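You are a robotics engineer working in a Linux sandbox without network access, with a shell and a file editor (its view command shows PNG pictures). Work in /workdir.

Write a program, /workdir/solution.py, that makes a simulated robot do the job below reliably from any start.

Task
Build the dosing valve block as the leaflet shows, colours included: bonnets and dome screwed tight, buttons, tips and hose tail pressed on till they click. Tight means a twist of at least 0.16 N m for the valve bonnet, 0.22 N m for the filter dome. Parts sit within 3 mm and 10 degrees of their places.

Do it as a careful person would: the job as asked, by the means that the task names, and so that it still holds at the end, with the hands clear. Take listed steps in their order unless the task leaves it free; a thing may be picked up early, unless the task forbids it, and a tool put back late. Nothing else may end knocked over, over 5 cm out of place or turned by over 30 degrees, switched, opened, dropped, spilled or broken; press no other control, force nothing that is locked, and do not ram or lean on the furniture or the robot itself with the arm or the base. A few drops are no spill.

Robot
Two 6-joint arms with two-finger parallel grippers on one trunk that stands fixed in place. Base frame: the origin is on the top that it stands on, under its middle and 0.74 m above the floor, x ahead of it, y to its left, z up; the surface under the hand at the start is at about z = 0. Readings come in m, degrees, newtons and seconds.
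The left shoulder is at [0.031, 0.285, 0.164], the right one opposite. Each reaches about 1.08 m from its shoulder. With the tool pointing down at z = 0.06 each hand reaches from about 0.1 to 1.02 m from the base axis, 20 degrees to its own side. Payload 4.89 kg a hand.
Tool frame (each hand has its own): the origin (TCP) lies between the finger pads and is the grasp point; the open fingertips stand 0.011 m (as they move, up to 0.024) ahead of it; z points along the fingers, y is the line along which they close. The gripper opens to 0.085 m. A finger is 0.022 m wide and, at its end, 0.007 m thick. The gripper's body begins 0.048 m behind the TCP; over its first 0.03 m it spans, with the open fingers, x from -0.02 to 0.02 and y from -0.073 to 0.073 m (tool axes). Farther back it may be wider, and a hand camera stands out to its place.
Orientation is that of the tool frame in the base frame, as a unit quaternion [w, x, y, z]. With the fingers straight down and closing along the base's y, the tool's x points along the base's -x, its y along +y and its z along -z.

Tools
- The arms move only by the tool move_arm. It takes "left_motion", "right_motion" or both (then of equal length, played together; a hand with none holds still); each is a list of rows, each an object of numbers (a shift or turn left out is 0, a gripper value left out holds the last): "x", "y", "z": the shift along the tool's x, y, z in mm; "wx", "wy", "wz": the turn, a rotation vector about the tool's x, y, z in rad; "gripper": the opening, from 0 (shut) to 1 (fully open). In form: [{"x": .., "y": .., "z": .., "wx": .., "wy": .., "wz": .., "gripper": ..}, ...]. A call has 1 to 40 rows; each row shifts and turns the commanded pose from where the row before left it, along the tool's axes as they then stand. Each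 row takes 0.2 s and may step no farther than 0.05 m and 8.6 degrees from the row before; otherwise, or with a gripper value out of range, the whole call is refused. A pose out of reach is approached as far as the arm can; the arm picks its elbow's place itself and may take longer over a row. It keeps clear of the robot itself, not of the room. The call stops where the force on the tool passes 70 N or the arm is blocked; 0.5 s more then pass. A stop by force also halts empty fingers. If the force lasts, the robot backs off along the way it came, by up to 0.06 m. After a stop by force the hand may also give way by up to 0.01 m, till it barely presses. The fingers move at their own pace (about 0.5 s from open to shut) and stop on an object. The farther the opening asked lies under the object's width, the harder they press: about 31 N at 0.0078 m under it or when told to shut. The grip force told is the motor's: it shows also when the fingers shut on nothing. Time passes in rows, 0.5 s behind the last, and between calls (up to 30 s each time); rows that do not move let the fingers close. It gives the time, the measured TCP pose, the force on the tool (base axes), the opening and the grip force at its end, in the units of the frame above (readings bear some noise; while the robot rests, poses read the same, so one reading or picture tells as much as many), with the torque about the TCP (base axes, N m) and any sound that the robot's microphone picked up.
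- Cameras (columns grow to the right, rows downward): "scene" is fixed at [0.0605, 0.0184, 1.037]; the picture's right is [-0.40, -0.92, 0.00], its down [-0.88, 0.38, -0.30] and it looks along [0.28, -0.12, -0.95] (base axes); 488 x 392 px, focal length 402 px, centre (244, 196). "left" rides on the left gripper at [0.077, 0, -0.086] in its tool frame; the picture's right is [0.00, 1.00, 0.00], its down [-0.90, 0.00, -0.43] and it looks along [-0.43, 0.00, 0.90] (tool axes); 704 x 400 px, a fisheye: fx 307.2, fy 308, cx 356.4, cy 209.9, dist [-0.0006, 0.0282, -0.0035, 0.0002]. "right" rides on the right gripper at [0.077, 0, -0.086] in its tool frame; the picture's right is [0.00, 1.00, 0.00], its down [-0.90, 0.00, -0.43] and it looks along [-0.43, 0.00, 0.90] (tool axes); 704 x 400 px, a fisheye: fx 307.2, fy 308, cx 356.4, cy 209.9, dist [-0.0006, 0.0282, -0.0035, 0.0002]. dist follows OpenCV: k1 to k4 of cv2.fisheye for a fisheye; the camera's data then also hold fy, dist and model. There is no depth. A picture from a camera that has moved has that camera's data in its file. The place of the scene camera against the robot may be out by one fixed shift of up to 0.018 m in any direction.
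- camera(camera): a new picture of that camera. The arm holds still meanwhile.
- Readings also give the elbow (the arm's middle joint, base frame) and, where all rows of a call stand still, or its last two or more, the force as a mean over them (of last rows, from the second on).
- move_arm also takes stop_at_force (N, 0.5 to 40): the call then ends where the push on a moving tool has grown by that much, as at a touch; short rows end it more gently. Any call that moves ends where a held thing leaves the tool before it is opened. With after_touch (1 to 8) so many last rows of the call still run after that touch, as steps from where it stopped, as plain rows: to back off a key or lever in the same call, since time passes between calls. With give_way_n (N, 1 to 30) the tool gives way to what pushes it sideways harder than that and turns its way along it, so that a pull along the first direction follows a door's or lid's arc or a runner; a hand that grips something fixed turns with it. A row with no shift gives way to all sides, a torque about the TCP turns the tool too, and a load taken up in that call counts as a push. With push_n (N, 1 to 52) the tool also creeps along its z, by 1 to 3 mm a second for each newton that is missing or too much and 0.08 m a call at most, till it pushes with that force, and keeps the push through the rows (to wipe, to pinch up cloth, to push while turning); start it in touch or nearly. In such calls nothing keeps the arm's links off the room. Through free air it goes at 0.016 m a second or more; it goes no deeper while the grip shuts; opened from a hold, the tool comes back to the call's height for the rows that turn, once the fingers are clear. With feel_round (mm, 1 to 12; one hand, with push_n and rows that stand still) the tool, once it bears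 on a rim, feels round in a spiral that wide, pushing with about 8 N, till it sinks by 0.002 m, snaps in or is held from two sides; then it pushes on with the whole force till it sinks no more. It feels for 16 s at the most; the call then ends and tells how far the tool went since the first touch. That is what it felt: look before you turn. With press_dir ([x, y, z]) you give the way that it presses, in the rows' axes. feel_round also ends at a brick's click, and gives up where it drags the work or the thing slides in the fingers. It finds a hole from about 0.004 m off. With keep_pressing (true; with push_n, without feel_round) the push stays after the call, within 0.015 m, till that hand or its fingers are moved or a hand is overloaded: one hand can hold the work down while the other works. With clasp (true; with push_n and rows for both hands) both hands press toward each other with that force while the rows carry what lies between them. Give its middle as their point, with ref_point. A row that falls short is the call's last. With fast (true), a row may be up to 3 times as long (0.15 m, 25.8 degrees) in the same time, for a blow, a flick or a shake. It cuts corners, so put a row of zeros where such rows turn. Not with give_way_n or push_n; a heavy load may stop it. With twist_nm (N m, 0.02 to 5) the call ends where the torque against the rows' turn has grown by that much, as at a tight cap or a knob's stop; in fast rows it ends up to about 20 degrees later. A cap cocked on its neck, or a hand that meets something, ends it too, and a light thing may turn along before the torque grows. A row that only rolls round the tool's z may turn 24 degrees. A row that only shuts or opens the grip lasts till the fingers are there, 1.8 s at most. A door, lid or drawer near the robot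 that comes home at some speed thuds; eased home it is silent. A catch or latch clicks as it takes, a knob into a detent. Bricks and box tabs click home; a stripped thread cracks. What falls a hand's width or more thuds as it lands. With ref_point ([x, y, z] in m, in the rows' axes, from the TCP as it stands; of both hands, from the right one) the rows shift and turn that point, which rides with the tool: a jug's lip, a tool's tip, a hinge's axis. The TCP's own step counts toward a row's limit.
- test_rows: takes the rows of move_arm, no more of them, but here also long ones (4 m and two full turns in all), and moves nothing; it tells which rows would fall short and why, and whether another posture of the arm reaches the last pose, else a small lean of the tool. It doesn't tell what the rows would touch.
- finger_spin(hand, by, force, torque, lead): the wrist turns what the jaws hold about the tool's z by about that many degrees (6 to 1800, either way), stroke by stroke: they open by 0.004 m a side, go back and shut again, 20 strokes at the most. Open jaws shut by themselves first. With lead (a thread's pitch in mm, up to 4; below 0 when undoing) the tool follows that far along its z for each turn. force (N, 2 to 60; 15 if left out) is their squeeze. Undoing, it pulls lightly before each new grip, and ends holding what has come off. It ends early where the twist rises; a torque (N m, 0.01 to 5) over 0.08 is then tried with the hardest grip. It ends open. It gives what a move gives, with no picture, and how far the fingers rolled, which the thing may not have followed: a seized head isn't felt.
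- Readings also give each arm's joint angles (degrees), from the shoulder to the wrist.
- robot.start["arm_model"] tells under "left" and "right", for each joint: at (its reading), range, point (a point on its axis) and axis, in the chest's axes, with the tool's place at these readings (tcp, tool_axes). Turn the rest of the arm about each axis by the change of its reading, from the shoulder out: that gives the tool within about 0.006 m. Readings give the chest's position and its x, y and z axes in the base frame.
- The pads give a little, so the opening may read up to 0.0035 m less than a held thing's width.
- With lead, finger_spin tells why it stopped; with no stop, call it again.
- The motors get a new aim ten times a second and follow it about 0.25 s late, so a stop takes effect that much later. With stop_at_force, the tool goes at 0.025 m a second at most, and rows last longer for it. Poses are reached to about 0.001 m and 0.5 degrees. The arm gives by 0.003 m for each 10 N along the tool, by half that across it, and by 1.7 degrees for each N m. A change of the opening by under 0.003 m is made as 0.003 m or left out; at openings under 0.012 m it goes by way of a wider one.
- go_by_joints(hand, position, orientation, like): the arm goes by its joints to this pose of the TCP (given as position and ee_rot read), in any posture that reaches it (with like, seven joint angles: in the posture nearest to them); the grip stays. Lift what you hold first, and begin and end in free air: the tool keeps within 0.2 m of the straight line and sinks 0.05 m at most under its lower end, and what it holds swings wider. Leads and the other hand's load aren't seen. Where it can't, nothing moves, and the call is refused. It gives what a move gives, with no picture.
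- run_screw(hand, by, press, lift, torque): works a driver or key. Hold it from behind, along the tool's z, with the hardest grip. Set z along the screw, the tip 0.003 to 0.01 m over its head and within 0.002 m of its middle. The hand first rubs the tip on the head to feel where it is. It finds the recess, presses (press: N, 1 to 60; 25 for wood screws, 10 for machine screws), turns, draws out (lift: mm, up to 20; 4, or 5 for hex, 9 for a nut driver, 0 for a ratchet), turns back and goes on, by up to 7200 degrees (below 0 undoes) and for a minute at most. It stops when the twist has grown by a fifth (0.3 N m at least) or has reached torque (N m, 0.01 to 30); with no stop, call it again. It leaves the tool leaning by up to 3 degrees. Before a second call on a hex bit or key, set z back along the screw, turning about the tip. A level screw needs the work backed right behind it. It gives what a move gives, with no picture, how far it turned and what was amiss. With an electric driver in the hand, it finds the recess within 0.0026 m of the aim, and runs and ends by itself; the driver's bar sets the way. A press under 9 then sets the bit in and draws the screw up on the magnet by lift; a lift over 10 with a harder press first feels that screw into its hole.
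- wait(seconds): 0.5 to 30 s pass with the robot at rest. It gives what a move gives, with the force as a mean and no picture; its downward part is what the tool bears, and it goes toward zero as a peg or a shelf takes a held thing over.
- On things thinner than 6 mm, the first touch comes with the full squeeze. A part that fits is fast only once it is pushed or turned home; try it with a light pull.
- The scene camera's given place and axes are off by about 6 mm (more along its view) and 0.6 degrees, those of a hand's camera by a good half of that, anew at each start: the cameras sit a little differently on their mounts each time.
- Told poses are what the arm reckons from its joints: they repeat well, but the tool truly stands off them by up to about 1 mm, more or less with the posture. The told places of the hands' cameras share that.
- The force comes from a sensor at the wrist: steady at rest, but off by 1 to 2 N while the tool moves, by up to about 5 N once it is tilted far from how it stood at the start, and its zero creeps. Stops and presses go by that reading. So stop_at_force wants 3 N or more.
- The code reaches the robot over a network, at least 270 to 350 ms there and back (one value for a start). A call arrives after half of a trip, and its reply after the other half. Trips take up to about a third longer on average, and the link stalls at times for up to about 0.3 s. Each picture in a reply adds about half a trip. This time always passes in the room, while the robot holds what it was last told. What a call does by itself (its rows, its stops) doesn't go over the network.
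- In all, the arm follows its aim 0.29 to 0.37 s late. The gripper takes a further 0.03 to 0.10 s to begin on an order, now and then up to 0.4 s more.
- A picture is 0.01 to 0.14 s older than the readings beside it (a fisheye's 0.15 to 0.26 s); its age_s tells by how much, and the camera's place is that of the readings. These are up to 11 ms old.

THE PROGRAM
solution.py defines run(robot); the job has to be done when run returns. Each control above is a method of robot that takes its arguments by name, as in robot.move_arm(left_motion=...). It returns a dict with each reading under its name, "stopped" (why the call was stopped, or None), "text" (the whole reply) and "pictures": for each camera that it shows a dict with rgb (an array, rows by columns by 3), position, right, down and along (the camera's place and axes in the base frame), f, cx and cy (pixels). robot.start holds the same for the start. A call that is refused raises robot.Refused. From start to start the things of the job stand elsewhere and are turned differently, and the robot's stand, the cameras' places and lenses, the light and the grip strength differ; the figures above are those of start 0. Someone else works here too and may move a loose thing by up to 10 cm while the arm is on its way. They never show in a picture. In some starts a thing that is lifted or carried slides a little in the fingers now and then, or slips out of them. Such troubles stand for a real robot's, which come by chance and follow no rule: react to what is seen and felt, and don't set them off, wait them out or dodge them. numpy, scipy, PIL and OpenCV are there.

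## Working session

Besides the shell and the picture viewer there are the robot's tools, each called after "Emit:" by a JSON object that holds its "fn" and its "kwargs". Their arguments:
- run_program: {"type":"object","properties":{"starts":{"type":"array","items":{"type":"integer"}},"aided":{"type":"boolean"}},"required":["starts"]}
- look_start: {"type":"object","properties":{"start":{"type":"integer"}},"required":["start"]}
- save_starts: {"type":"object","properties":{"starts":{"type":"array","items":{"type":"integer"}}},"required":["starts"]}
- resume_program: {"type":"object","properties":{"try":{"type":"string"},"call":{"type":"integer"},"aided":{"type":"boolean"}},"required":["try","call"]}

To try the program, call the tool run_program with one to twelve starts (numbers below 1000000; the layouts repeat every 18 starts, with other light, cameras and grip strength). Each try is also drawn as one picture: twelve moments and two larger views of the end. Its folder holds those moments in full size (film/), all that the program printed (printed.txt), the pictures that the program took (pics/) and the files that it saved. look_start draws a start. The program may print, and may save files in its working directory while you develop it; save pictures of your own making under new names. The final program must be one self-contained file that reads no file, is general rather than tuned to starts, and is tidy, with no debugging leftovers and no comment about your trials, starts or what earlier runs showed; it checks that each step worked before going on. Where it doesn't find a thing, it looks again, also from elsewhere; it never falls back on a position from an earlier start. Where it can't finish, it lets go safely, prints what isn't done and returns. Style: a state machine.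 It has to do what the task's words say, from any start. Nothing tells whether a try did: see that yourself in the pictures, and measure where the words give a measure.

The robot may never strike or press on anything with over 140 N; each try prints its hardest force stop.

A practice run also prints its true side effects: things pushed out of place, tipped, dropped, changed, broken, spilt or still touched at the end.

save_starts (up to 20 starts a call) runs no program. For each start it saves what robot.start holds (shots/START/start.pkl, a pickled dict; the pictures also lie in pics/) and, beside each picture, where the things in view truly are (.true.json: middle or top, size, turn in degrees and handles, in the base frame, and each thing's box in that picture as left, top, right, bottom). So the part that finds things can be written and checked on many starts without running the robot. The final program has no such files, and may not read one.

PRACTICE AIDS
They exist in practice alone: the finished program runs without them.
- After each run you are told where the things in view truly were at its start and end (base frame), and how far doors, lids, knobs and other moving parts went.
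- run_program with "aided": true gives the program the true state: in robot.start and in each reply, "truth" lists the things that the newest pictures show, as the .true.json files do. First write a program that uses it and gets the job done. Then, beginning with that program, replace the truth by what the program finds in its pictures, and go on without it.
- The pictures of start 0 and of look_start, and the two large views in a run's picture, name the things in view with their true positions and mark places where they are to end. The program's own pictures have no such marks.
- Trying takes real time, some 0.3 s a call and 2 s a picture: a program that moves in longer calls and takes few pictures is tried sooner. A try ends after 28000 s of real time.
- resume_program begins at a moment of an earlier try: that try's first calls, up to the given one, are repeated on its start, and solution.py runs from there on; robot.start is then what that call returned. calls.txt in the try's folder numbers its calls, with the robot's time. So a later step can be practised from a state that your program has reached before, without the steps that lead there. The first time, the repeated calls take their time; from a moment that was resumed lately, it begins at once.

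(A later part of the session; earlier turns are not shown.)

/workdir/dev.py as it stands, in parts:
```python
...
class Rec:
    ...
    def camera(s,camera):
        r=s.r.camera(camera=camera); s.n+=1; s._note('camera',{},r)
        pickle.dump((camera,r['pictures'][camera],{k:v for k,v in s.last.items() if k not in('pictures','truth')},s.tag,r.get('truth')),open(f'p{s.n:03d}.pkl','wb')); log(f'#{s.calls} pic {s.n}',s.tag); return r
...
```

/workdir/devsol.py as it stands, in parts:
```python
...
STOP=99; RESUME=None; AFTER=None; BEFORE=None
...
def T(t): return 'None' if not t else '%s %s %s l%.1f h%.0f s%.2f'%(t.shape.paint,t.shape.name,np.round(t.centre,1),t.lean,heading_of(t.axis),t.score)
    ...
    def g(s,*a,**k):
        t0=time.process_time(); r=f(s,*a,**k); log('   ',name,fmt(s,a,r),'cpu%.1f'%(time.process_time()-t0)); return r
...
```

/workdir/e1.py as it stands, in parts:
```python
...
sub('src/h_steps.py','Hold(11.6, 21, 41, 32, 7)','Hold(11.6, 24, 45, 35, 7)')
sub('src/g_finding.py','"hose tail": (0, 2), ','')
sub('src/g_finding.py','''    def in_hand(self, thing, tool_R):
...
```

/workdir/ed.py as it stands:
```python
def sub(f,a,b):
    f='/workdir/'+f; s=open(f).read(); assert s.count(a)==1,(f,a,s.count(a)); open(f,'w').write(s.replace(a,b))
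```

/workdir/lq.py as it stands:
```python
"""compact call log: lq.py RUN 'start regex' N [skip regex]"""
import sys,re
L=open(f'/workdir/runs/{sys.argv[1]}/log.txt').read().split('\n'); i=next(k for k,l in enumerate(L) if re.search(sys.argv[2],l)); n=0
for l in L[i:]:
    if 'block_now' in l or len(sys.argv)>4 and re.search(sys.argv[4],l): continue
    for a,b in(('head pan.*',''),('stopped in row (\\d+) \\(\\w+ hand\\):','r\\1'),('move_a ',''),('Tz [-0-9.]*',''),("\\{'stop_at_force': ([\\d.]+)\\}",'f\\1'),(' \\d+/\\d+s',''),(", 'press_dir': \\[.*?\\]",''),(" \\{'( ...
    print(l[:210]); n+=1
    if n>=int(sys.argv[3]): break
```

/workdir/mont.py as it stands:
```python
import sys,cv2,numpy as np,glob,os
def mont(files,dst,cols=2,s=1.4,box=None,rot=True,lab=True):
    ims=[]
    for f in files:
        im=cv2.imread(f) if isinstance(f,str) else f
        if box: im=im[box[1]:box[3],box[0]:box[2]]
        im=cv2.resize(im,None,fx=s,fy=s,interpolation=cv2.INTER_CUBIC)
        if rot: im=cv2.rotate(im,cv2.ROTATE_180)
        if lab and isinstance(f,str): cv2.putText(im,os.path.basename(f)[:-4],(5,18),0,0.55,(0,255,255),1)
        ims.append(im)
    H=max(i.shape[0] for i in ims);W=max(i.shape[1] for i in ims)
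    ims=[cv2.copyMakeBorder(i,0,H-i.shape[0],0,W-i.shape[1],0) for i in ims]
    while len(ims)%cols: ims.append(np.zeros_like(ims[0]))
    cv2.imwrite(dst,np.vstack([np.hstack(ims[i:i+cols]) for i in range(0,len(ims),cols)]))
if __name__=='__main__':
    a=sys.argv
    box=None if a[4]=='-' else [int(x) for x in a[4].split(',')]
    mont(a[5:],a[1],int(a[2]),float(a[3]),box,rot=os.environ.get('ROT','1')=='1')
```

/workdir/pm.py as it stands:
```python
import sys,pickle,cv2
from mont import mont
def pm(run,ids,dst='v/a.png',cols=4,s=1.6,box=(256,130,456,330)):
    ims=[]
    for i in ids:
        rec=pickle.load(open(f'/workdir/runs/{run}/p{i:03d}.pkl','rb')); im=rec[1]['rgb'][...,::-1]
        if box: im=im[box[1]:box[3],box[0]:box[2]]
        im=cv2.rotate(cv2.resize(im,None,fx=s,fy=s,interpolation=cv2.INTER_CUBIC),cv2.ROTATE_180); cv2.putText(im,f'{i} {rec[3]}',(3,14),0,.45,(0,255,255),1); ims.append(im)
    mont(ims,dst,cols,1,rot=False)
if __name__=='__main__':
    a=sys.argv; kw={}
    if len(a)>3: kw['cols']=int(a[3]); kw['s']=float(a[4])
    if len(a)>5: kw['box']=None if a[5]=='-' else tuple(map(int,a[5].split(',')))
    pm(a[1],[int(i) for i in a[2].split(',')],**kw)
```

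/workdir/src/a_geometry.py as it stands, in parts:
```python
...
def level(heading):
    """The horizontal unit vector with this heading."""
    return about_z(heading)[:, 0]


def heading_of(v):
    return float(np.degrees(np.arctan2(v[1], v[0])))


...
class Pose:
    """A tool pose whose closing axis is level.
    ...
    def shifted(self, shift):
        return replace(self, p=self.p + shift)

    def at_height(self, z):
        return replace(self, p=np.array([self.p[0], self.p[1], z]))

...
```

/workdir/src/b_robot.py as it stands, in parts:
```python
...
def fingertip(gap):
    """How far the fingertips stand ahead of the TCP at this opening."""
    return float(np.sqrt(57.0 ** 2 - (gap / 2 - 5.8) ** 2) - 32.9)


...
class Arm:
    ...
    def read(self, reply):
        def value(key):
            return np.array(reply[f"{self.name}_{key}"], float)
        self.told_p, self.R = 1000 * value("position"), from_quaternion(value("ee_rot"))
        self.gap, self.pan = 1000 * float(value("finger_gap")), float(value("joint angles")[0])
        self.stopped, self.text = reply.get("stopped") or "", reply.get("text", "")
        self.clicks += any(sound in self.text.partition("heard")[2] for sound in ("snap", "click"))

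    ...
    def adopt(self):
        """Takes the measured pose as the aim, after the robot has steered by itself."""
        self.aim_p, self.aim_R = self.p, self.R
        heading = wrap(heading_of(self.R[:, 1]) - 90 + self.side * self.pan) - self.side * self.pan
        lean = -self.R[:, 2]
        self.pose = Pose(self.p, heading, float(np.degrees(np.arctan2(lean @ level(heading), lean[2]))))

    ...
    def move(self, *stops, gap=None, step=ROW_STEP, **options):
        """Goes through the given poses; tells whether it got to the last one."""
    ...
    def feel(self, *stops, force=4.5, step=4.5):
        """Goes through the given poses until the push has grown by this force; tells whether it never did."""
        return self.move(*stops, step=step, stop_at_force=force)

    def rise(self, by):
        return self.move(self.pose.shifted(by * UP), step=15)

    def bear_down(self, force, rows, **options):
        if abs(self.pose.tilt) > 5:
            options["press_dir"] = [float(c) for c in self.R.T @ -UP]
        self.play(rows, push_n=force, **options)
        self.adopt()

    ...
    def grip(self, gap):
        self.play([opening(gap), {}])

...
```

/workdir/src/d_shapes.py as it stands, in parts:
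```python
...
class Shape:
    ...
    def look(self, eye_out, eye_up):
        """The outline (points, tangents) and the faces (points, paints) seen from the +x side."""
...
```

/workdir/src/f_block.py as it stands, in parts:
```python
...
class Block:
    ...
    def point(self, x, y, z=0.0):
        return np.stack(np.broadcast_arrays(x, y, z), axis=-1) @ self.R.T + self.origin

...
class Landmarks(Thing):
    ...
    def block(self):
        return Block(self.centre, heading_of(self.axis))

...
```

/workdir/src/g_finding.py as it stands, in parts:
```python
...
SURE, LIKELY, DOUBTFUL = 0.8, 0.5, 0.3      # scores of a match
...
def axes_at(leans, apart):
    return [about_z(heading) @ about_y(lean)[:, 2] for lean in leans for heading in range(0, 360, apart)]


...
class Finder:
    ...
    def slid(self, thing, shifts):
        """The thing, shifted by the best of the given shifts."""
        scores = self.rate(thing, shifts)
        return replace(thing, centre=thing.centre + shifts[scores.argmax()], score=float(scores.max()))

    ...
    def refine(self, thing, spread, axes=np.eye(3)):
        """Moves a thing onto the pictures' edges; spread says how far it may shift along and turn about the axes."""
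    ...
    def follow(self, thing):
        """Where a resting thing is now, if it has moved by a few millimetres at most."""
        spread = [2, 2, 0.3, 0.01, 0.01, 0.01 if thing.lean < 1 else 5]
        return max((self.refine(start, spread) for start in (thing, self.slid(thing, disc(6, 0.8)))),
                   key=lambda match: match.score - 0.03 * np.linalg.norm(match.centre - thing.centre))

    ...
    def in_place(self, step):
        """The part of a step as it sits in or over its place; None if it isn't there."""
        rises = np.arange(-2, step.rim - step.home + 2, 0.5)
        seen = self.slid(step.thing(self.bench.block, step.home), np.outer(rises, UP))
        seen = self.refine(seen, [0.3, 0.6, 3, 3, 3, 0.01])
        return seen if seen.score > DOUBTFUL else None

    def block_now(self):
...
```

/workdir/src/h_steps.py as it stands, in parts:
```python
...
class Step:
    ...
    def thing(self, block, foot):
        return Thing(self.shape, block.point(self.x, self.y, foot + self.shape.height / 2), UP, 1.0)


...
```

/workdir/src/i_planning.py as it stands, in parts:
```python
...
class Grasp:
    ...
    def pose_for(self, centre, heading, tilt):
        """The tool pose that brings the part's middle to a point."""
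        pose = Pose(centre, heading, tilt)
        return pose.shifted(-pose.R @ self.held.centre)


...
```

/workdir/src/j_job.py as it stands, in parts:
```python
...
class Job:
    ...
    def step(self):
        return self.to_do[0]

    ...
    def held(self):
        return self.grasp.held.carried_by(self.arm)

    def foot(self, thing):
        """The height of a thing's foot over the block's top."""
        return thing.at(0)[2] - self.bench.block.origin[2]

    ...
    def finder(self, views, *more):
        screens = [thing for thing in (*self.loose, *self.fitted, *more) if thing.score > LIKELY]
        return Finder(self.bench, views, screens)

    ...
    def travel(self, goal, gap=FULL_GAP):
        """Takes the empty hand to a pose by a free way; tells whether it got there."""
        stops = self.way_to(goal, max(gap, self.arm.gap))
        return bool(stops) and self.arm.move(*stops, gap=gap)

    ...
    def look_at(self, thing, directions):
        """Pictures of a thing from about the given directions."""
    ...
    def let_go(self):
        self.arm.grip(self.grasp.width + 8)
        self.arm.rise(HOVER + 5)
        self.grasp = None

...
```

```bash
cd /workdir && python3 lq.py 015_start50 'choose gasket' 34; cat > cfg.py <<'E'
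RESUME=('015_start50',51,0); STOP=0
def gt(R):
    r=R.camera(camera='right'); return [(np.round(1000*np.array(t['centre'])).tolist(),t.get('tilt'),np.round(1000*np.array(t['foot_top_z'])).tolist()) for t in r['truth'] if 'gasket' in t['name']]
def BEFORE(job,R):
    s=job.choose
    while s!=job.insert: s=s()
    arm=job.arm; g=job.grasp; step=job.step; log('HELD',g.held.centre,g.held.axis,job.bench.block)
    g.held.centre[0]=0
    def at(foot,dx=0,dy=0): return g.pose_for(step.thing(job.bench.block,foot).centre+[dx,dy,0],g.goal.heading,g.slant)
    def rel(): h=job.held; return np.round(h.at(0)-job.bench.block.point(step.x,step.y,0),1)
    for dx,dy in [(0,0),(-1.5,0),(1.5,0),(0,-1.5),(0,1.5),(-1.5,0)]:
        arm.move(at(24,dx,dy),step=10); log('ABOVE',gt(R))
        arm.feel(at(10,dx,dy),step=1.5); log('PROBE',dx,dy,rel(),gt(R))
        base=at(job.foot(job.held)+0.2,dx,dy)
        arm.move(*[base.shifted(2*level(k*60)) for k in range(8)],base); log('WIGGLED',rel(),gt(R))
    job.let_go(); log('END',gt(R))
E
```

```text
== choose gasket (left) 
== plan gasket (left) 
 right [270.5 -161. 41. ] h-75 t0.0 open 21 > [425. 11.7 87. ] h0 t0.0 
== approach gasket (left) 
#53 r [270.2 -160.2 85.6] F [0.8 -0.2 0.6] g 22.0/0 
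#55 pic 23 0 approach
 follow orange gasket [254.9 -165.3 17.8] l0.0 h47 s1.36 d[0.6 0. -0. ] snug 0.70 
== pick gasket (left) 
#56 r [271.3 -160.2 41.1] F [0.8 0.1 1. ] g 22.0/0 f4.5 
#57 r [271.3 -160.2 41.1] F [1. -0.3 0.5] g 8.4/8 
#58 r [270.7 -160.9 85.7] F [0. 0.4 -0.6] g 8.4/8 
== carry gasket (left) 
#60 r [425.1 12. 109.4] F [1.1 -0.2 0.7] g 8.4/8 
== aim gasket (left) 
#61 pic 24 0 aim
 in_hand gasket d[-0.4 -0.1 -0.2] turn[0.1 -0.1 0. ] s1.18 snug 0.38 
== insert gasket (left) 
#62 r [424. 11.8 91.5] F [-0.1 -0.3 0.1] g 8.4/8 f4.5 
#63 r [424. 12. 85.1] F [0.5 -0.5 0.6] g 8.4/8 f4.5 r4 TOUCH 
#64 r [424. 12. 85.1] F [0.3 -0.4 -0.3] g 16.7/0 
#65 r [424.5 11.5 135.5] F [0.6 -0.1 -0.6] g 16.7/0 
== tamp gasket (left)
#67 r [424.9 -4.6 104.4] F [0.3 0. 0.2] g 22.9/0 
#68 r [425.7 -5. 89.9] F [1.3 -0.1 1.5] g 23.2/0 f6 r8 TOUCH 
#69 r [424.8 -5.5 92.9] F [0.9 0.2 -0.4] g 34.1/0 
#70 r [425.2 -3.2 87.9] F [-1.2 7.2 5.5] g 33.2/11 f10 r6 TOUCH 
#71 r [425.1 -4.3 123. ] F [-0.3 0.8 -0.3] g 33.5/0 
#73 r [425.7 -5.2 104.3] F [0.3 0.9 0.4] g 23.6/0 
#74 r [425.5 -6.1 89.7] F [0.5 0.1 1.6] g 23.6/0 f6 r7 TOUCH 
#75 r [425.2 -4.5 93. ] F [0.4 0.4 0.3] g 33.5/0 
#76 r [424.9 -4.3 75.5] F [0.2 -0.8 8. ] g 34.1/1 f10 
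#77 r [425. -4.8 103.2] F [1.1 -0.2 -0.6] g 33.5/0 
== check gasket (left)
#79 r [411.8 -5.3 88.8] F [0.1 0.1 -0.1] g 84.9/0 
```

Emit:
{"fn": "resume_program", "kwargs": {"try": "015_start50", "call": 51, "aided": true}}

```text
start 50: the program ran to its end; ended at 187 s after 49 calls; force stops 0; side effects: none; picture: runs/018_start50/film.png
truly, at the start (base frame, m): valve seat middle [0.305, 0.115, 0.016], turned -90.0 degrees; blue valve stem middle [0.529, 0.151, 0.036], turned 79.0 degrees; valve spring middle [0.368, 0.126, 0.019], turned -114.0 degrees; white nozzle middle [0.537, 0.193, 0.018], turned -99.0 degrees; valve seat middle [0.25, -0.103, 0.016], turned 55.0 degrees; red valve stem middle [0.465, -0.305, 0.045], turned -90.0 degrees; valve spring middle [0.465, -0.375, 0.019], turned -90.0 degrees; black nozzle middle [0.385, -0.305, 0.027], turned -90.0 degrees; inlet filter middle [0.152, -0.201, 0.021], turned 78.0 degrees; bowl gasket middle [0.255, -0.165, 0.019], turned -90.0 degrees; valve bonnet middle [0.428, 0.106, 0.028], turned -37.0 degrees; blue valve button middle [0.275, 0.205, 0.017], turned -90.0 degrees; yellow metering tip middle [0.255, 0.045, 0.026], turned -90.0 degrees; valve bonnet middle [0.365, -0.395, 0.035], turned -90.0 degrees; red valve button middle [0.275, -0.395, 0.017], turned -90.0 degrees; purple metering tip middle [0.183, -0.267, 0.007], turned -65.0 degrees
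truly, at the end (base frame, m): valve seat middle [0.305, 0.115, 0.016], turned -90.0 degrees; blue valve stem middle [0.529, 0.151, 0.036], turned 79.0 degrees; valve spring middle [0.368, 0.126, 0.019], turned -114.0 degrees; white nozzle middle [0.537, 0.193, 0.018], turned -99.0 degrees; valve seat middle [0.25, -0.103, 0.016], turned 55.0 degrees; red valve stem middle [0.465, -0.305, 0.045], turned -90.0 degrees; valve spring middle [0.465, -0.375, 0.019], turned -90.0 degrees; black nozzle middle [0.385, -0.305, 0.027], turned -90.0 degrees; inlet filter middle [0.152, -0.201, 0.021], turned 78.0 degrees; bowl gasket middle [0.423, -0.005, 0.058], turned -17.0 degrees; valve bonnet middle [0.428, 0.105, 0.028], turned -37.0 degrees; blue valve button middle [0.275, 0.205, 0.017], turned -90.0 degrees; yellow metering tip middle [0.255, 0.045, 0.026], turned -90.0 degrees; valve bonnet middle [0.365, -0.395, 0.035], turned -90.0 degrees; red valve button middle [0.275, -0.395, 0.017], turned -90.0 degrees; purple metering tip middle [0.183, -0.267, 0.007], turned -65.0 degrees
done 0 t186 cpu1
```

```bash
cd /workdir && python3 lq.py 018_start50 'HELD' 80 pic | cut -c1-150; python3 pm.py 018_start50 3,4,5,6,7,8,9,10,11,18,19,20 6 1.6 290,150,440,330
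```

```text
HELD [-1.2 -16.8 22.57] [0. 0. -1.] Block(origin=array([425.06, -95.35, 42.82]), heading=0.009062251883224199)
#62 r [424.8 11.4 92. ] F [0.8 0.3 -0.1] g 8.4/8 
ABOVE [([425.0, -5.0, 71.0], 2, [67.0, 74.0])]
#64 r [425.1 11.6 85.2] F [0.7 -0.4 0.9] g 8.4/9 f4.5 r8 TOUCH 
PROBE 0 0 [0. 0. 17.4] [([425.0, -5.0, 64.0], 2, [61.0, 68.0])]
#66 r [425.8 10.8 85.3] F [-0.2 0.4 0.6] g 8.4/8 
WIGGLED [0.7 -0.5 17.3] [([426.0, -6.0, 64.0], 2, [61.0, 67.0])]
#68 r [423.9 11.8 91.5] F [0.1 0.5 -0.6] g 8.4/9 
ABOVE [([424.0, -5.0, 70.0], 2, [67.0, 73.0])]
#70 r [423.8 11.4 85.2] F [0.4 -0.3 1.2] g 8.4/9 f4.5 r7 TOUCH 
PROBE -1.5 0 [-1.3 -0.1 17.3] [([424.0, -5.0, 64.0], 2, [61.0, 68.0])]
#72 r [423.6 11.2 85.2] F [0.8 0.4 -0.7] g 8.4/9 
WIGGLED [-1.6 -0.3 17.3] [([424.0, -5.0, 64.0], 2, [61.0, 68.0])]
#74 r [426. 11.6 92.1] F [0.3 0.7 -0.1] g 8.4/8 
ABOVE [([426.0, -5.0, 71.0], 2, [68.0, 75.0])]
#76 r [426. 12.2 85.2] F [0.5 -0.1 0.7] g 8.4/8 f4.5 r8 TOUCH 
PROBE 1.5 0 [0.9 0.7 17.3] [([426.0, -5.0, 64.0], 2, [61.0, 68.0])]
#78 r [427.6 10.4 85.2] F [0.2 0.3 -0.5] g 8.4/9 
WIGGLED [2.5 -0.9 17.2] [([428.0, -6.0, 64.0], 2, [61.0, 67.0])]
#80 r [424.5 10.3 92.2] F [0.3 0.1 -0.4] g 8.4/9 
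ABOVE [([425.0, -6.0, 71.0], 2, [68.0, 75.0])]
#82 r [425.1 10.5 85.3] F [0.7 0.7 -0.1] g 8.4/9 f4.5 r7 TOUCH 
PROBE 0 -1.5 [0. -1. 17.4] [([425.0, -6.0, 64.0], 2, [61.0, 68.0])]
#84 r [424.8 9. 85.2] F [0.2 0.7 0.6] g 8.4/8 
WIGGLED [-0.5 -2.2 17.1] [([425.0, -8.0, 64.0], 1, [61.0, 67.0])]
#86 r [424.9 12.7 91.8] F [-0.2 0.2 0. ] g 8.4/9 
ABOVE [([425.0, -4.0, 71.0], 2, [67.0, 74.0])]
#88 r [425.4 13.2 85.3] F [1. 0.5 0.7] g 8.4/9 f4.5 r8 TOUCH 
PROBE 0 1.5 [0.4 1.6 17.5] [([425.0, -4.0, 64.0], 2, [61.0, 68.0])]
#90 r [425.6 13. 85.4] F [0.5 0.6 0. ] g 8.4/8 
WIGGLED [0.5 1.6 17.4] [([426.0, -4.0, 64.0], 2, [61.0, 67.0])]
#92 r [423. 11.5 91.3] F [1.1 -0.1 -0.6] g 8.4/8 
ABOVE [([423.0, -5.0, 70.0], 2, [67.0, 73.0])]
#94 r [424.1 10.9 85.2] F [0.6 1.1 0.9] g 8.4/9 f4.5 r8 TOUCH 
PROBE -1.5 0 [-1.1 -0.6 17.3] [([424.0, -5.0, 64.0], 2, [61.0, 67.0])]
#96 r [423.6 12.2 85.4] F [0.7 0.4 -0.1] g 8.4/8 
WIGGLED [-1.7 0.9 17.4] [([424.0, -5.0, 64.0], 1, [61.0, 67.0])]
#98 r [423.3 11.1 85.3] F [0.4 0.6 -0.4] g 17.0/0 
#99 r [422.9 11.1 135.8] F [-0.2 -0.1 -0.1] g 17.0/0 
END [([423.0, -5.0, 58.0], 26, [46.0, 70.0])]
```

View /workdir/v/a.png

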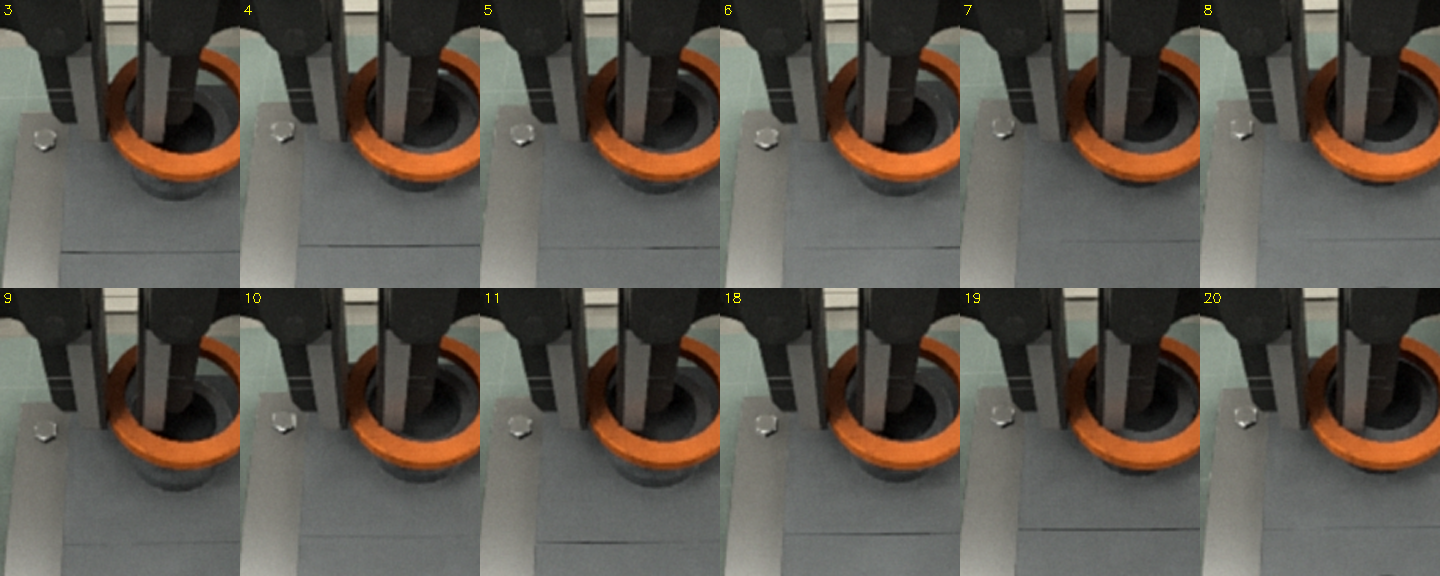

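```bash
cd /workdir && cat > cfg.py <<'E'
RESUME=('015_start50',51,0); STOP=0
def gt(R):
    r=R.camera(camera='right'); return [(np.round(1000*np.array(t['centre'])).tolist(),t.get('tilt'),np.round(1000*np.array(t['foot_top_z'])).tolist(),np.round(1000*np.array(t['size'])).tolist()) for t in r['truth'] if 'gasket' in t['name']]
def BEFORE(job,R):
    s=job.choose
    while s!=job.pick: s=s()
    arm=job.arm; g=job.grasp; log('POSE',g.pose,job.part)
    for tipz,sq in [(17,6),(18,6),(18.5,6),(19,6),(19.5,6),(18.5,3),(19,3),(19,0)]:
        pose=g.pose.at_height(tipz+24.1)
        arm.move(pose.shifted(10*UP),gap=21); part=job.finder([arm.look()]).follow(job.part); pose=pose.shifted((part.centre-job.part.centre)*[1,1,0])
        arm.feel(pose); arm.feel(pose); z=arm.p[2]; arm.grip(sq); log('TRY',tipz,sq,'tips %.1f'%(z-24.1),'gap %.1f'%arm.gap,gt(R))
        arm.rise(10); log('   UP tips %.1f'%(arm.p[2]-24.1),'gap %.1f'%arm.gap,gt(R))
        arm.feel(pose.shifted(0.5*UP)); arm.grip(21)
E
```

```text
(no output)
```

Emit:
{"fn": "resume_program", "kwargs": {"try": "015_start50", "call": 51, "aided": true}}

```text
start 50: the program ran to its end; ended at 199 s after 84 calls; force stops 0; side effects: dv gasket is still touched; picture: runs/019_start50/film.png
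truly, at the start (base frame, m): valve seat middle [0.305, 0.115, 0.016], turned -90.0 degrees; blue valve stem middle [0.529, 0.151, 0.036], turned 79.0 degrees; valve spring middle [0.368, 0.126, 0.019], turned -114.0 degrees; white nozzle middle [0.537, 0.193, 0.018], turned -99.0 degrees; valve seat middle [0.25, -0.103, 0.016], turned 55.0 degrees; red valve stem middle [0.465, -0.305, 0.045], turned -90.0 degrees; valve spring middle [0.465, -0.375, 0.019], turned -90.0 degrees; black nozzle middle [0.385, -0.305, 0.027], turned -90.0 degrees; inlet filter middle [0.152, -0.201, 0.021], turned 78.0 degrees; bowl gasket middle [0.255, -0.165, 0.019], turned -90.0 degrees; valve bonnet middle [0.428, 0.106, 0.028], turned -37.0 degrees; blue valve button middle [0.275, 0.205, 0.017], turned -90.0 degrees; yellow metering tip middle [0.255, 0.045, 0.026], turned -90.0 degrees; valve bonnet middle [0.365, -0.395, 0.035], turned -90.0 degrees; red valve button middle [0.275, -0.395, 0.017], turned -90.0 degrees; purple metering tip middle [0.183, -0.267, 0.007], turned -65.0 degrees
truly, at the end (base frame, m): valve seat middle [0.305, 0.115, 0.016], turned -90.0 degrees; blue valve stem middle [0.529, 0.151, 0.036], turned 79.0 degrees; valve spring middle [0.368, 0.126, 0.019], turned -114.0 degrees; white nozzle middle [0.537, 0.193, 0.018], turned -99.0 degrees; valve seat middle [0.25, -0.103, 0.016], turned 55.0 degrees; red valve stem middle [0.465, -0.305, 0.045], turned -90.0 degrees; valve spring middle [0.465, -0.375, 0.019], turned -90.0 degrees; inlet filter middle [0.152, -0.201, 0.021], turned 78.0 degrees; bowl gasket middle [0.26, -0.164, 0.019], turned -97.0 degrees; valve bonnet middle [0.428, 0.105, 0.028], turned -37.0 degrees; blue valve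 button middle [0.275, 0.205, 0.017], turned -90.0 degrees; yellow metering tip middle [0.255, 0.045, 0.026], turned -90.0 degrees; valve bonnet middle [0.365, -0.395, 0.035], turned -90.0 degrees; purple metering tip middle [0.183, -0.267, 0.007], turned -65.0 degrees; filter dome middle [0.435, 0.255, 0.037], turned -90.0 degrees; hose tail middle [0.255, -0.035, 0.032], turned -90.0 degrees
done 0 t199 cpu1
```

```bash
cd /workdir && grep -E 'TRY|UP|POSE' runs/019_start50/log.txt | cut -c1-250; python3 pm.py 019_start50 3,4,6,7,9,10,12,13,15,16,24,25 6 2 300,180,420,320
```

```text
POSE Pose(p=array([ 270.64, -160.99,   41.02]), heading=np.float64(-74.98528554923634), tilt=0) Thing(shape=<<run_path>.Shape object at 0x7f5d7b01c050>, centre=array([ 254.51, -165.32,   17.82]), axis=array([0., 0., 1.]), score=1.3530978873938027)
TRY 17 6 tips 17.2 gap 8.4 [([254.0, -165.0, 19.0], 1, [16.0, 22.0], [43.0, 43.0, 5.0])]
   UP tips 26.5 gap 8.4 [([254.0, -165.0, 28.0], 1, [25.0, 31.0], [43.0, 43.0, 5.0])]
TRY 18 6 tips 17.7 gap 8.4 [([255.0, -165.0, 20.0], 6, [15.0, 25.0], [43.0, 43.0, 5.0])]
   UP tips 28.3 gap 8.4 [([254.0, -165.0, 30.0], 6, [26.0, 35.0], [43.0, 43.0, 5.0])]
TRY 18.5 6 tips 18.9 gap 5.9 [([259.0, -165.0, 23.0], 26, [11.0, 35.0], [43.0, 43.0, 5.0])]
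   UP tips 28.1 gap 5.9 [([257.0, -165.0, 19.0], 0, [16.0, 21.0], [43.0, 43.0, 5.0])]
TRY 19 6 tips 18.7 gap 6.5 [([259.0, -165.0, 21.0], 15, [12.0, 29.0], [43.0, 43.0, 5.0])]
   UP tips 29.6 gap 6.5 [([258.0, -165.0, 19.0], 0, [16.0, 21.0], [43.0, 43.0, 5.0])]
TRY 19.5 6 tips 20.1 gap 6.8 [([258.0, -165.0, 20.0], 10, [14.0, 26.0], [43.0, 43.0, 5.0])]
   UP tips 29.3 gap 6.8 [([258.0, -165.0, 19.0], 0, [16.0, 21.0], [43.0, 43.0, 5.0])]
TRY 18.5 3 tips 18.3 gap 8.4 [([258.0, -166.0, 19.0], 3, [15.0, 23.0], [43.0, 43.0, 5.0])]
   UP tips 27.8 gap 1.9 [([261.0, -167.0, 19.0], 0, [16.0, 21.0], [43.0, 43.0, 5.0])]
TRY 19 3 tips 19.6 gap 3.7 [([262.0, -167.0, 20.0], 19, [11.0, 30.0], [43.0, 43.0, 5.0])]
   UP tips 28.5 gap 3.7 [([261.0, -167.0, 19.0], 0, [16.0, 21.0], [43.0, 43.0, 5.0])]
TRY 19 0 tips 19.0 gap 0.0 [([263.0, -164.0, 19.0], 12, [12.0, 26.0], [43.0, 43.0, 5.0])]
   UP tips 29.3 gap 0.0 [([263.0, -164.0, 19.0], 0, [16.0, 21.0], [43.0, 43.0, 5.0])]
```

View /workdir/v/a.png

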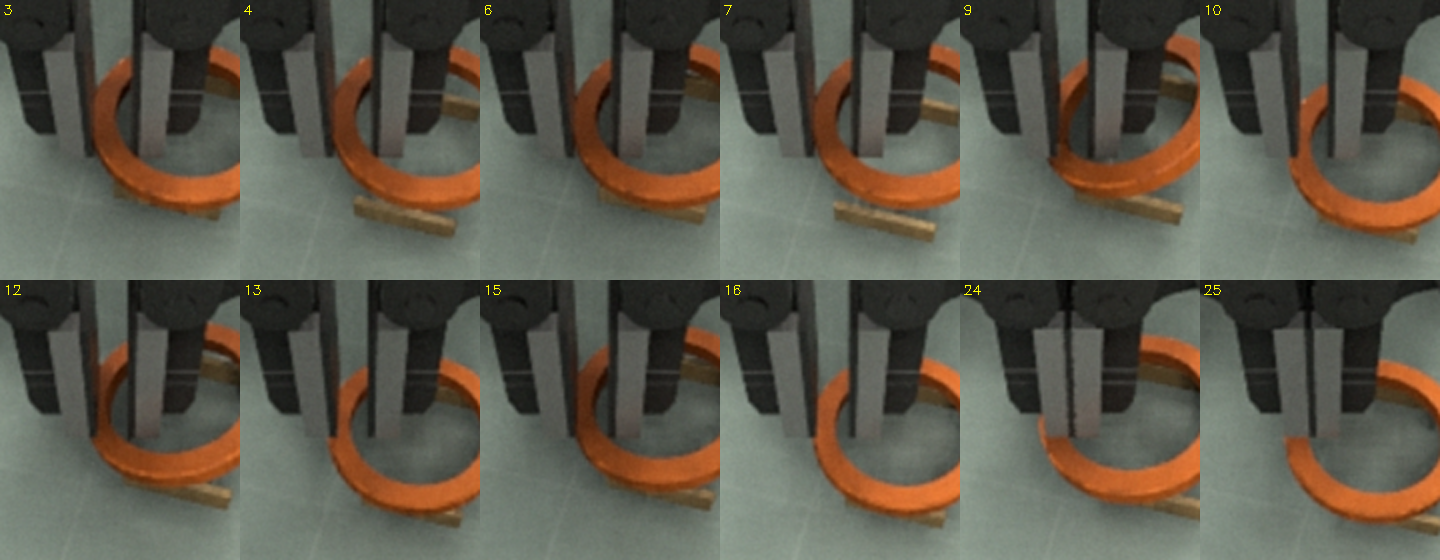

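```bash
cd /workdir && tail -3 runs/018_start50/calls.txt | cut -c1-200; cat > e2.py <<'E'
from ed import sub
sub('src/g_finding.py','''        seen = self.slid(step.thing(self.bench.block, step.home), np.outer(rises, UP))
        seen = self.refine(seen, [0.3, 0.6, 3, 3, 3, 0.01])
        return seen if seen.score > DOUBTFUL else None
''','''        home = step.thing(self.bench.block, step.home)
        seen = self.refine(self.slid(home, np.outer(rises, UP)), [0.3, 0.6, 3, 3, 3, 0.01])
        if step.shape is GASKET:        # it can hang askew on its boss
            guesses = (self.slid(replace(home, centre=home.centre + 2 * axis * [1, 1, 0], axis=axis), np.outer(rises, UP))
                       for axis in axes_at((12, 24, 36), 20))
            askew = self.refine(max(guesses, key=lambda guess: guess.score), [2, 2, 3, 8, 8, 8])
            seen = askew if askew.score > seen.score + 0.1 else seen
        return seen if seen.score > DOUBTFUL else None
''')
E
python3 e2.py
cat > cfg.py <<'E'
RESUME=('015_start50',51,0); STOP=0
def gt(R):
    r=R.camera(camera='right'); return [(np.round(1000*np.array(t['centre'])).tolist(),t.get('tilt'),np.round(1000*np.array(t['foot_top_z'])).tolist()) for t in r['truth'] if 'gasket' in t['name']]
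def BEFORE(job,R):
    arm=job.arm; arm.read(R.start); arm.adopt(); step=job.step; block=job.bench.block
    job.loose=[t for t in job.loose if t.shape is not GASKET]
    def look():
        job.part=place=step.thing(block,step.home)
        views=job.look_at(place,[UP+1.1*level(180)]); r=job.finder(views,*block.marks).in_place(step); log('SEEN',T(r),gt(R)); return r
    r=look()
    up=heading_of(-r.axis); h=(up+90+90)%180-90
    def at(out,height,gap): return Pose(block.point(step.x,step.y,height+fingertip(gap))+out*level(up),h)
    job.part=step.thing(block,step.rim)
    job.travel(at(-2,step.rim+20,0),0)
    arm.feel(at(-2,step.rim-2,0),step=2.5); z=arm.p[2]+0.4; log('IN',gt(R))
    for out in (2,4,6,8):
        ok=arm.feel(at(out,0,0).at_height(z),force=10,step=1); log('OUT',out,gt(R))
        if not ok: break
    arm.rise(25); r=look()
E
```

```text
98 184.1 s move_arm
99 186.2 s move_arm
100 186.6 s camera
```

Emit:
{"fn": "resume_program", "kwargs": {"try": "018_start50", "call": 99, "aided": true}}

```text
start 50: the program ran to its end; ended at 215 s after 21 calls; force stops 0; side effects: none; picture: runs/020_start50/film.png
truly, at the start (base frame, m): valve seat middle [0.305, 0.115, 0.016], turned -90.0 degrees; blue valve stem middle [0.529, 0.151, 0.036], turned 79.0 degrees; valve spring middle [0.368, 0.126, 0.019], turned -114.0 degrees; white nozzle middle [0.537, 0.193, 0.018], turned -99.0 degrees; valve seat middle [0.25, -0.103, 0.016], turned 55.0 degrees; red valve stem middle [0.465, -0.305, 0.045], turned -90.0 degrees; valve spring middle [0.465, -0.375, 0.019], turned -90.0 degrees; black nozzle middle [0.385, -0.305, 0.027], turned -90.0 degrees; inlet filter middle [0.152, -0.201, 0.021], turned 78.0 degrees; bowl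 gasket middle [0.255, -0.165, 0.019], turned -90.0 degrees; valve bonnet middle [0.428, 0.106, 0.028], turned -37.0 degrees; blue valve button middle [0.275, 0.205, 0.017], turned -90.0 degrees; yellow metering tip middle [0.255, 0.045, 0.026], turned -90.0 degrees; valve bonnet middle [0.365, -0.395, 0.035], turned -90.0 degrees; red valve button middle [0.275, -0.395, 0.017], turned -90.0 degrees; purple metering tip middle [0.183, -0.267, 0.007], turned -65.0 degrees
truly, at the end (base frame, m): valve seat middle [0.305, 0.115, 0.016], turned -90.0 degrees; blue valve stem middle [0.529, 0.151, 0.036], turned 79.0 degrees; valve spring middle [0.368, 0.126, 0.019], turned -114.0 degrees; white nozzle middle [0.537, 0.193, 0.018], turned -99.0 degrees; red valve stem middle [0.465, -0.305, 0.045], turned -90.0 degrees; valve spring middle [0.465, -0.375, 0.019], turned -90.0 degrees; black nozzle middle [0.385, -0.305, 0.027], turned -90.0 degrees; inlet filter middle [0.152, -0.201, 0.021], turned 78.0 degrees; bowl gasket middle [0.436, -0.005, 0.059], turned -25.0 degrees; valve bonnet middle [0.428, 0.105, 0.028], turned -37.0 degrees; blue valve button middle [0.275, 0.205, 0.017], turned -90.0 degrees; yellow metering tip middle [0.255, 0.045, 0.026], turned -90.0 degrees; red valve button middle [0.275, -0.395, 0.017], turned -90.0 degrees; purple metering tip middle [0.183, -0.267, 0.007], turned -65.0 degrees; filter dome middle [0.435, 0.255, 0.037], turned -90.0 degrees; hose tail middle [0.255, -0.035, 0.032], turned -90.0 degrees
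done 0 t214 cpu1
```

```bash
cd /workdir && python3 lq.py 020_start50 resumed 60 pic | cut -c1-170; python3 pm.py 020_start50 1,3,4,5,6,7,8 7 1.6 296,150,416,330
```

```text
resumed ('015_start50', 51, 0) choose
#53 r [411.2 -5.2 88.3] F [0.1 -0.8 -0.3] g 85.3/0 
 in_place gasket (left) [0.1 0.1 8.3] lean 9.7 s1.00 snug 0.35 
SEEN orange gasket [425.1 -4.9 53.6] l9.7 h155 s1.00 [([423.0, -5.0, 58.0], 26, [46.0, 70.0])]
#57 r [422.7 -3.4 104.5] F [1.3 -0.3 -0.4] g 0.0/31 
#58 r [423.5 -4.3 85. ] F [0.8 0.2 0.2] g 0.0/32 f4.5 r10 TOUCH 
IN [([423.0, -5.0, 58.0], 26, [46.0, 70.0])]
#60 r [426.3 -5. 85.1] F [0.3 1. -0.2] g 0.0/31 f10 
OUT 2 [([424.0, -5.0, 59.0], 23, [47.0, 70.0])]
#62 r [428.6 -7.1 84.9] F [-1.2 -0.4 -0.6] g 0.0/32 f10 
OUT 4 [([424.0, -5.0, 59.0], 20, [47.0, 70.0])]
#64 r [429.5 -7.6 85. ] F [-2.2 1. -0.7] g 0.0/31 f10 
OUT 6 [([425.0, -5.0, 59.0], 18, [48.0, 70.0])]
#66 r [429.9 -7.7 84.9] F [-7.7 2.6 -0.8] g 0.0/31 f10 
OUT 8 [([425.0, -5.0, 59.0], 17, [48.0, 69.0])]
#68 r [435.1 -9.2 111.5] F [0.7 0. -0.9] g 0.0/32 
#70 r [411.7 -5.1 88.4] F [0.1 0.1 0.1] g 85.3/0 
 in_place gasket (left) [-0.4 1.2 18.7] lean 26.2 s0.64 snug 0.36 
SEEN orange gasket [424.5 -3.8 64. ] l26.2 h147 s0.64 [([436.0, -5.0, 59.0], 25, [45.0, 72.0])]
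```

View /workdir/v/a.png

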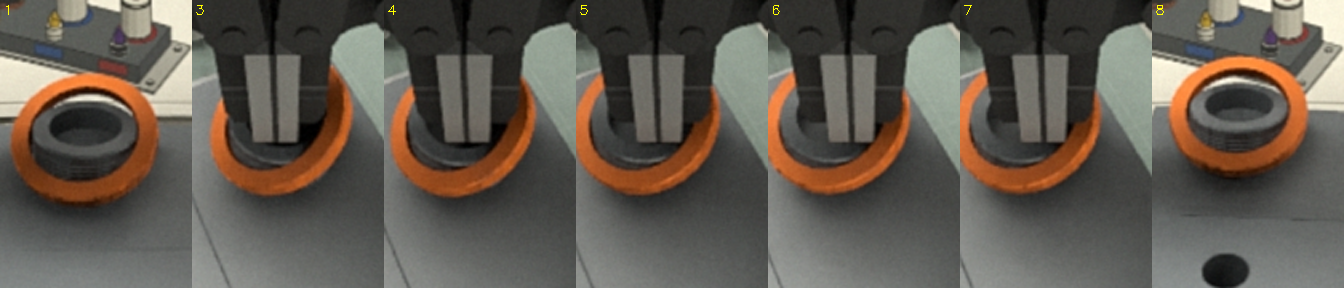

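```bash
cd /workdir && cat > cfg.py <<'E'
RESUME=('015_start50',51,0); STOP=0
def gt(R):
    r=R.camera(camera='right'); return [(np.round(1000*np.array(t['centre'])).tolist(),t.get('tilt'),np.round(1000*np.array(t['foot_top_z'])).tolist()) for t in r['truth'] if 'gasket' in t['name']]
def BEFORE(job,R):
    arm=job.arm; arm.read(R.start); arm.adopt(); step=job.step; block=job.bench.block
    job.loose=[t for t in job.loose if t.shape is not GASKET]
    def look():
        job.part=place=step.thing(block,step.home)
        views=job.look_at(place,[UP+1.1*level(180+k) for k in (0,-40,40)]); r=job.finder(views,*block.marks).in_place(step); log('SEEN',T(r),gt(R)); return r
    r=look()
    up=0; h=0
    def at(out,height,gap): return Pose(block.point(step.x,step.y,height+fingertip(gap))+out*level(up),h)
    job.part=step.thing(block,step.rim)
    h=-90
    job.travel(at(-1,step.rim+20,23),23)
    arm.feel(at(-1,step.rim-2,23),force=4,step=2.5); log('IN',gt(R))
    arm.bear_down(4,[{}]*3); log('PUSH',gt(R))
    for out in range(5):
        arm.bear_down(4,[dict(zip('xyz',map(float,arm.R.T@(0.5*level(up)))))]*2+[{}]); log('OUT',out,gt(R))
        if arm.p[2]<87: break
    arm.rise(25); r=look()
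E
```

```text
(no output)
```

Emit:
{"fn": "resume_program", "kwargs": {"try": "018_start50", "call": 99, "aided": true}}

```text
start 50: the program ran to its end; ended at 232 s after 35 calls; force stops 0; side effects: none; picture: runs/021_start50/film.png
truly, at the start (base frame, m): valve seat middle [0.305, 0.115, 0.016], turned -90.0 degrees; blue valve stem middle [0.529, 0.151, 0.036], turned 79.0 degrees; valve spring middle [0.368, 0.126, 0.019], turned -114.0 degrees; white nozzle middle [0.537, 0.193, 0.018], turned -99.0 degrees; valve seat middle [0.25, -0.103, 0.016], turned 55.0 degrees; red valve stem middle [0.465, -0.305, 0.045], turned -90.0 degrees; valve spring middle [0.465, -0.375, 0.019], turned -90.0 degrees; black nozzle middle [0.385, -0.305, 0.027], turned -90.0 degrees; inlet filter middle [0.152, -0.201, 0.021], turned 78.0 degrees; bowl gasket middle [0.255, -0.165, 0.019], turned -90.0 degrees; valve bonnet middle [0.428, 0.106, 0.028], turned -37.0 degrees; blue valve button middle [0.275, 0.205, 0.017], turned -90.0 degrees; yellow metering tip middle [0.255, 0.045, 0.026], turned -90.0 degrees; valve bonnet middle [0.365, -0.395, 0.035], turned -90.0 degrees; red valve button middle [0.275, -0.395, 0.017], turned -90.0 degrees; purple metering tip middle [0.183, -0.267, 0.007], turned -65.0 degrees
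truly, at the end (base frame, m): valve seat middle [0.305, 0.115, 0.016], turned -90.0 degrees; blue valve stem middle [0.529, 0.151, 0.036], turned 79.0 degrees; valve spring middle [0.368, 0.126, 0.019], turned -114.0 degrees; white nozzle middle [0.537, 0.193, 0.018], turned -99.0 degrees; valve seat middle [0.25, -0.103, 0.016], turned 55.0 degrees; red valve stem middle [0.465, -0.305, 0.045], turned -90.0 degrees; inlet filter middle [0.152, -0.201, 0.021], turned 78.0 degrees; bowl gasket middle [0.425, -0.005, 0.046], turned -17.0 degrees; valve bonnet middle [0.428, 0.105, 0.028], turned -37.0 degrees; blue valve button middle [0.275, 0.205, 0.017], turned -90.0 degrees; yellow metering tip middle [0.255, 0.045, 0.026], turned -90.0 degrees; red valve button middle [0.275, -0.395, 0.017], turned -90.0 degrees; purple metering tip middle [0.183, -0.267, 0.007], turned -65.0 degrees; filter dome middle [0.435, 0.255, 0.037], turned -90.0 degrees; hose tail middle [0.255, -0.035, 0.032], turned -90.0 degrees; valve block middle [0.405, -0.095, 0.035], turned -90.0 degrees
done 0 t230 cpu2
```

```bash
cd /workdir && python3 lq.py 021_start50 resumed 60 pic | cut -c1-170; python3 pm.py 021_start50 1,2,3,5,6,7,8 7 1.6 296,150,416,330
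```

```text
resumed ('015_start50', 51, 0) choose
#53 r [411.2 -5.2 88.3] F [0.1 -0.8 -0.3] g 85.3/0 
#56 r [413.2 2.7 88.3] F [0. -0.5 -0.3] g 85.3/0 
#59 r [413.4 -11.9 89.5] F [-0.5 -0.3 0. ] g 85.3/0 
 in_place gasket (left) [-0.9 0.1 9.1] lean 9.7 s0.90 snug 0.31 
SEEN orange gasket [424.1 -4.9 54.4] l9.7 h146 s0.90 [([423.0, -5.0, 58.0], 26, [46.0, 70.0])]
#63 r [423.9 -5.3 104.3] F [0.3 0. 0. ] g 22.9/0 
#64 r [424. -5.6 90. ] F [0.3 -0.1 1.2] g 22.9/0 f4 r8 TOUCH 
IN [([423.0, -5.0, 63.0], 0, [61.0, 66.0])]
#66 r [424. -5.5 89.9] F [-1.1 -0.7 5.1] g 22.9/0 {'push_n': 4} 
PUSH [([423.0, -5.0, 63.0], 0, [61.0, 66.0])]
#68 r [424.7 -5.3 89.7] F [-0.8 0.7 3.4] g 22.9/0 {'push_n': 4} 
OUT 0 [([423.0, -5.0, 63.0], 0, [61.0, 66.0])]
#70 r [425.7 -4.7 89.8] F [-0.9 -0.9 3.5] g 22.9/0 {'push_n': 4} 
OUT 1 [([424.0, -4.0, 63.0], 0, [61.0, 66.0])]
#72 r [427.1 -5.2 88.6] F [0.7 0.1 0. ] g 22.9/0 {'push_n': 4} 
OUT 2 [([425.0, -5.0, 46.0], 0, [43.0, 48.0])]
#74 r [428.1 -5.5 84.8] F [0.7 -0.3 1.6] g 22.9/0 {'push_n': 4} 
OUT 3 [([425.0, -5.0, 46.0], 0, [43.0, 48.0])]
#76 r [428. -5.4 108.9] F [0.3 0. -0.7] g 22.9/0 
#78 r [411.2 -5.2 88.7] F [0.7 -0.7 -0.8] g 84.9/0 
#81 r [413.7 2.8 89. ] F [0.4 0.4 -0.5] g 84.9/0 
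#84 r [412.9 -12.3 89. ] F [0.6 -0.2 -1. ] g 84.9/0 
 in_place gasket (left) [0.1 -0.1 0.4] lean 2.6 s1.22 snug 0.57 
SEEN orange gasket [425.1 -5.1 45.7] l2.6 h-11 s1.22 [([425.0, -5.0, 46.0], 0, [43.0, 48.0])]
```

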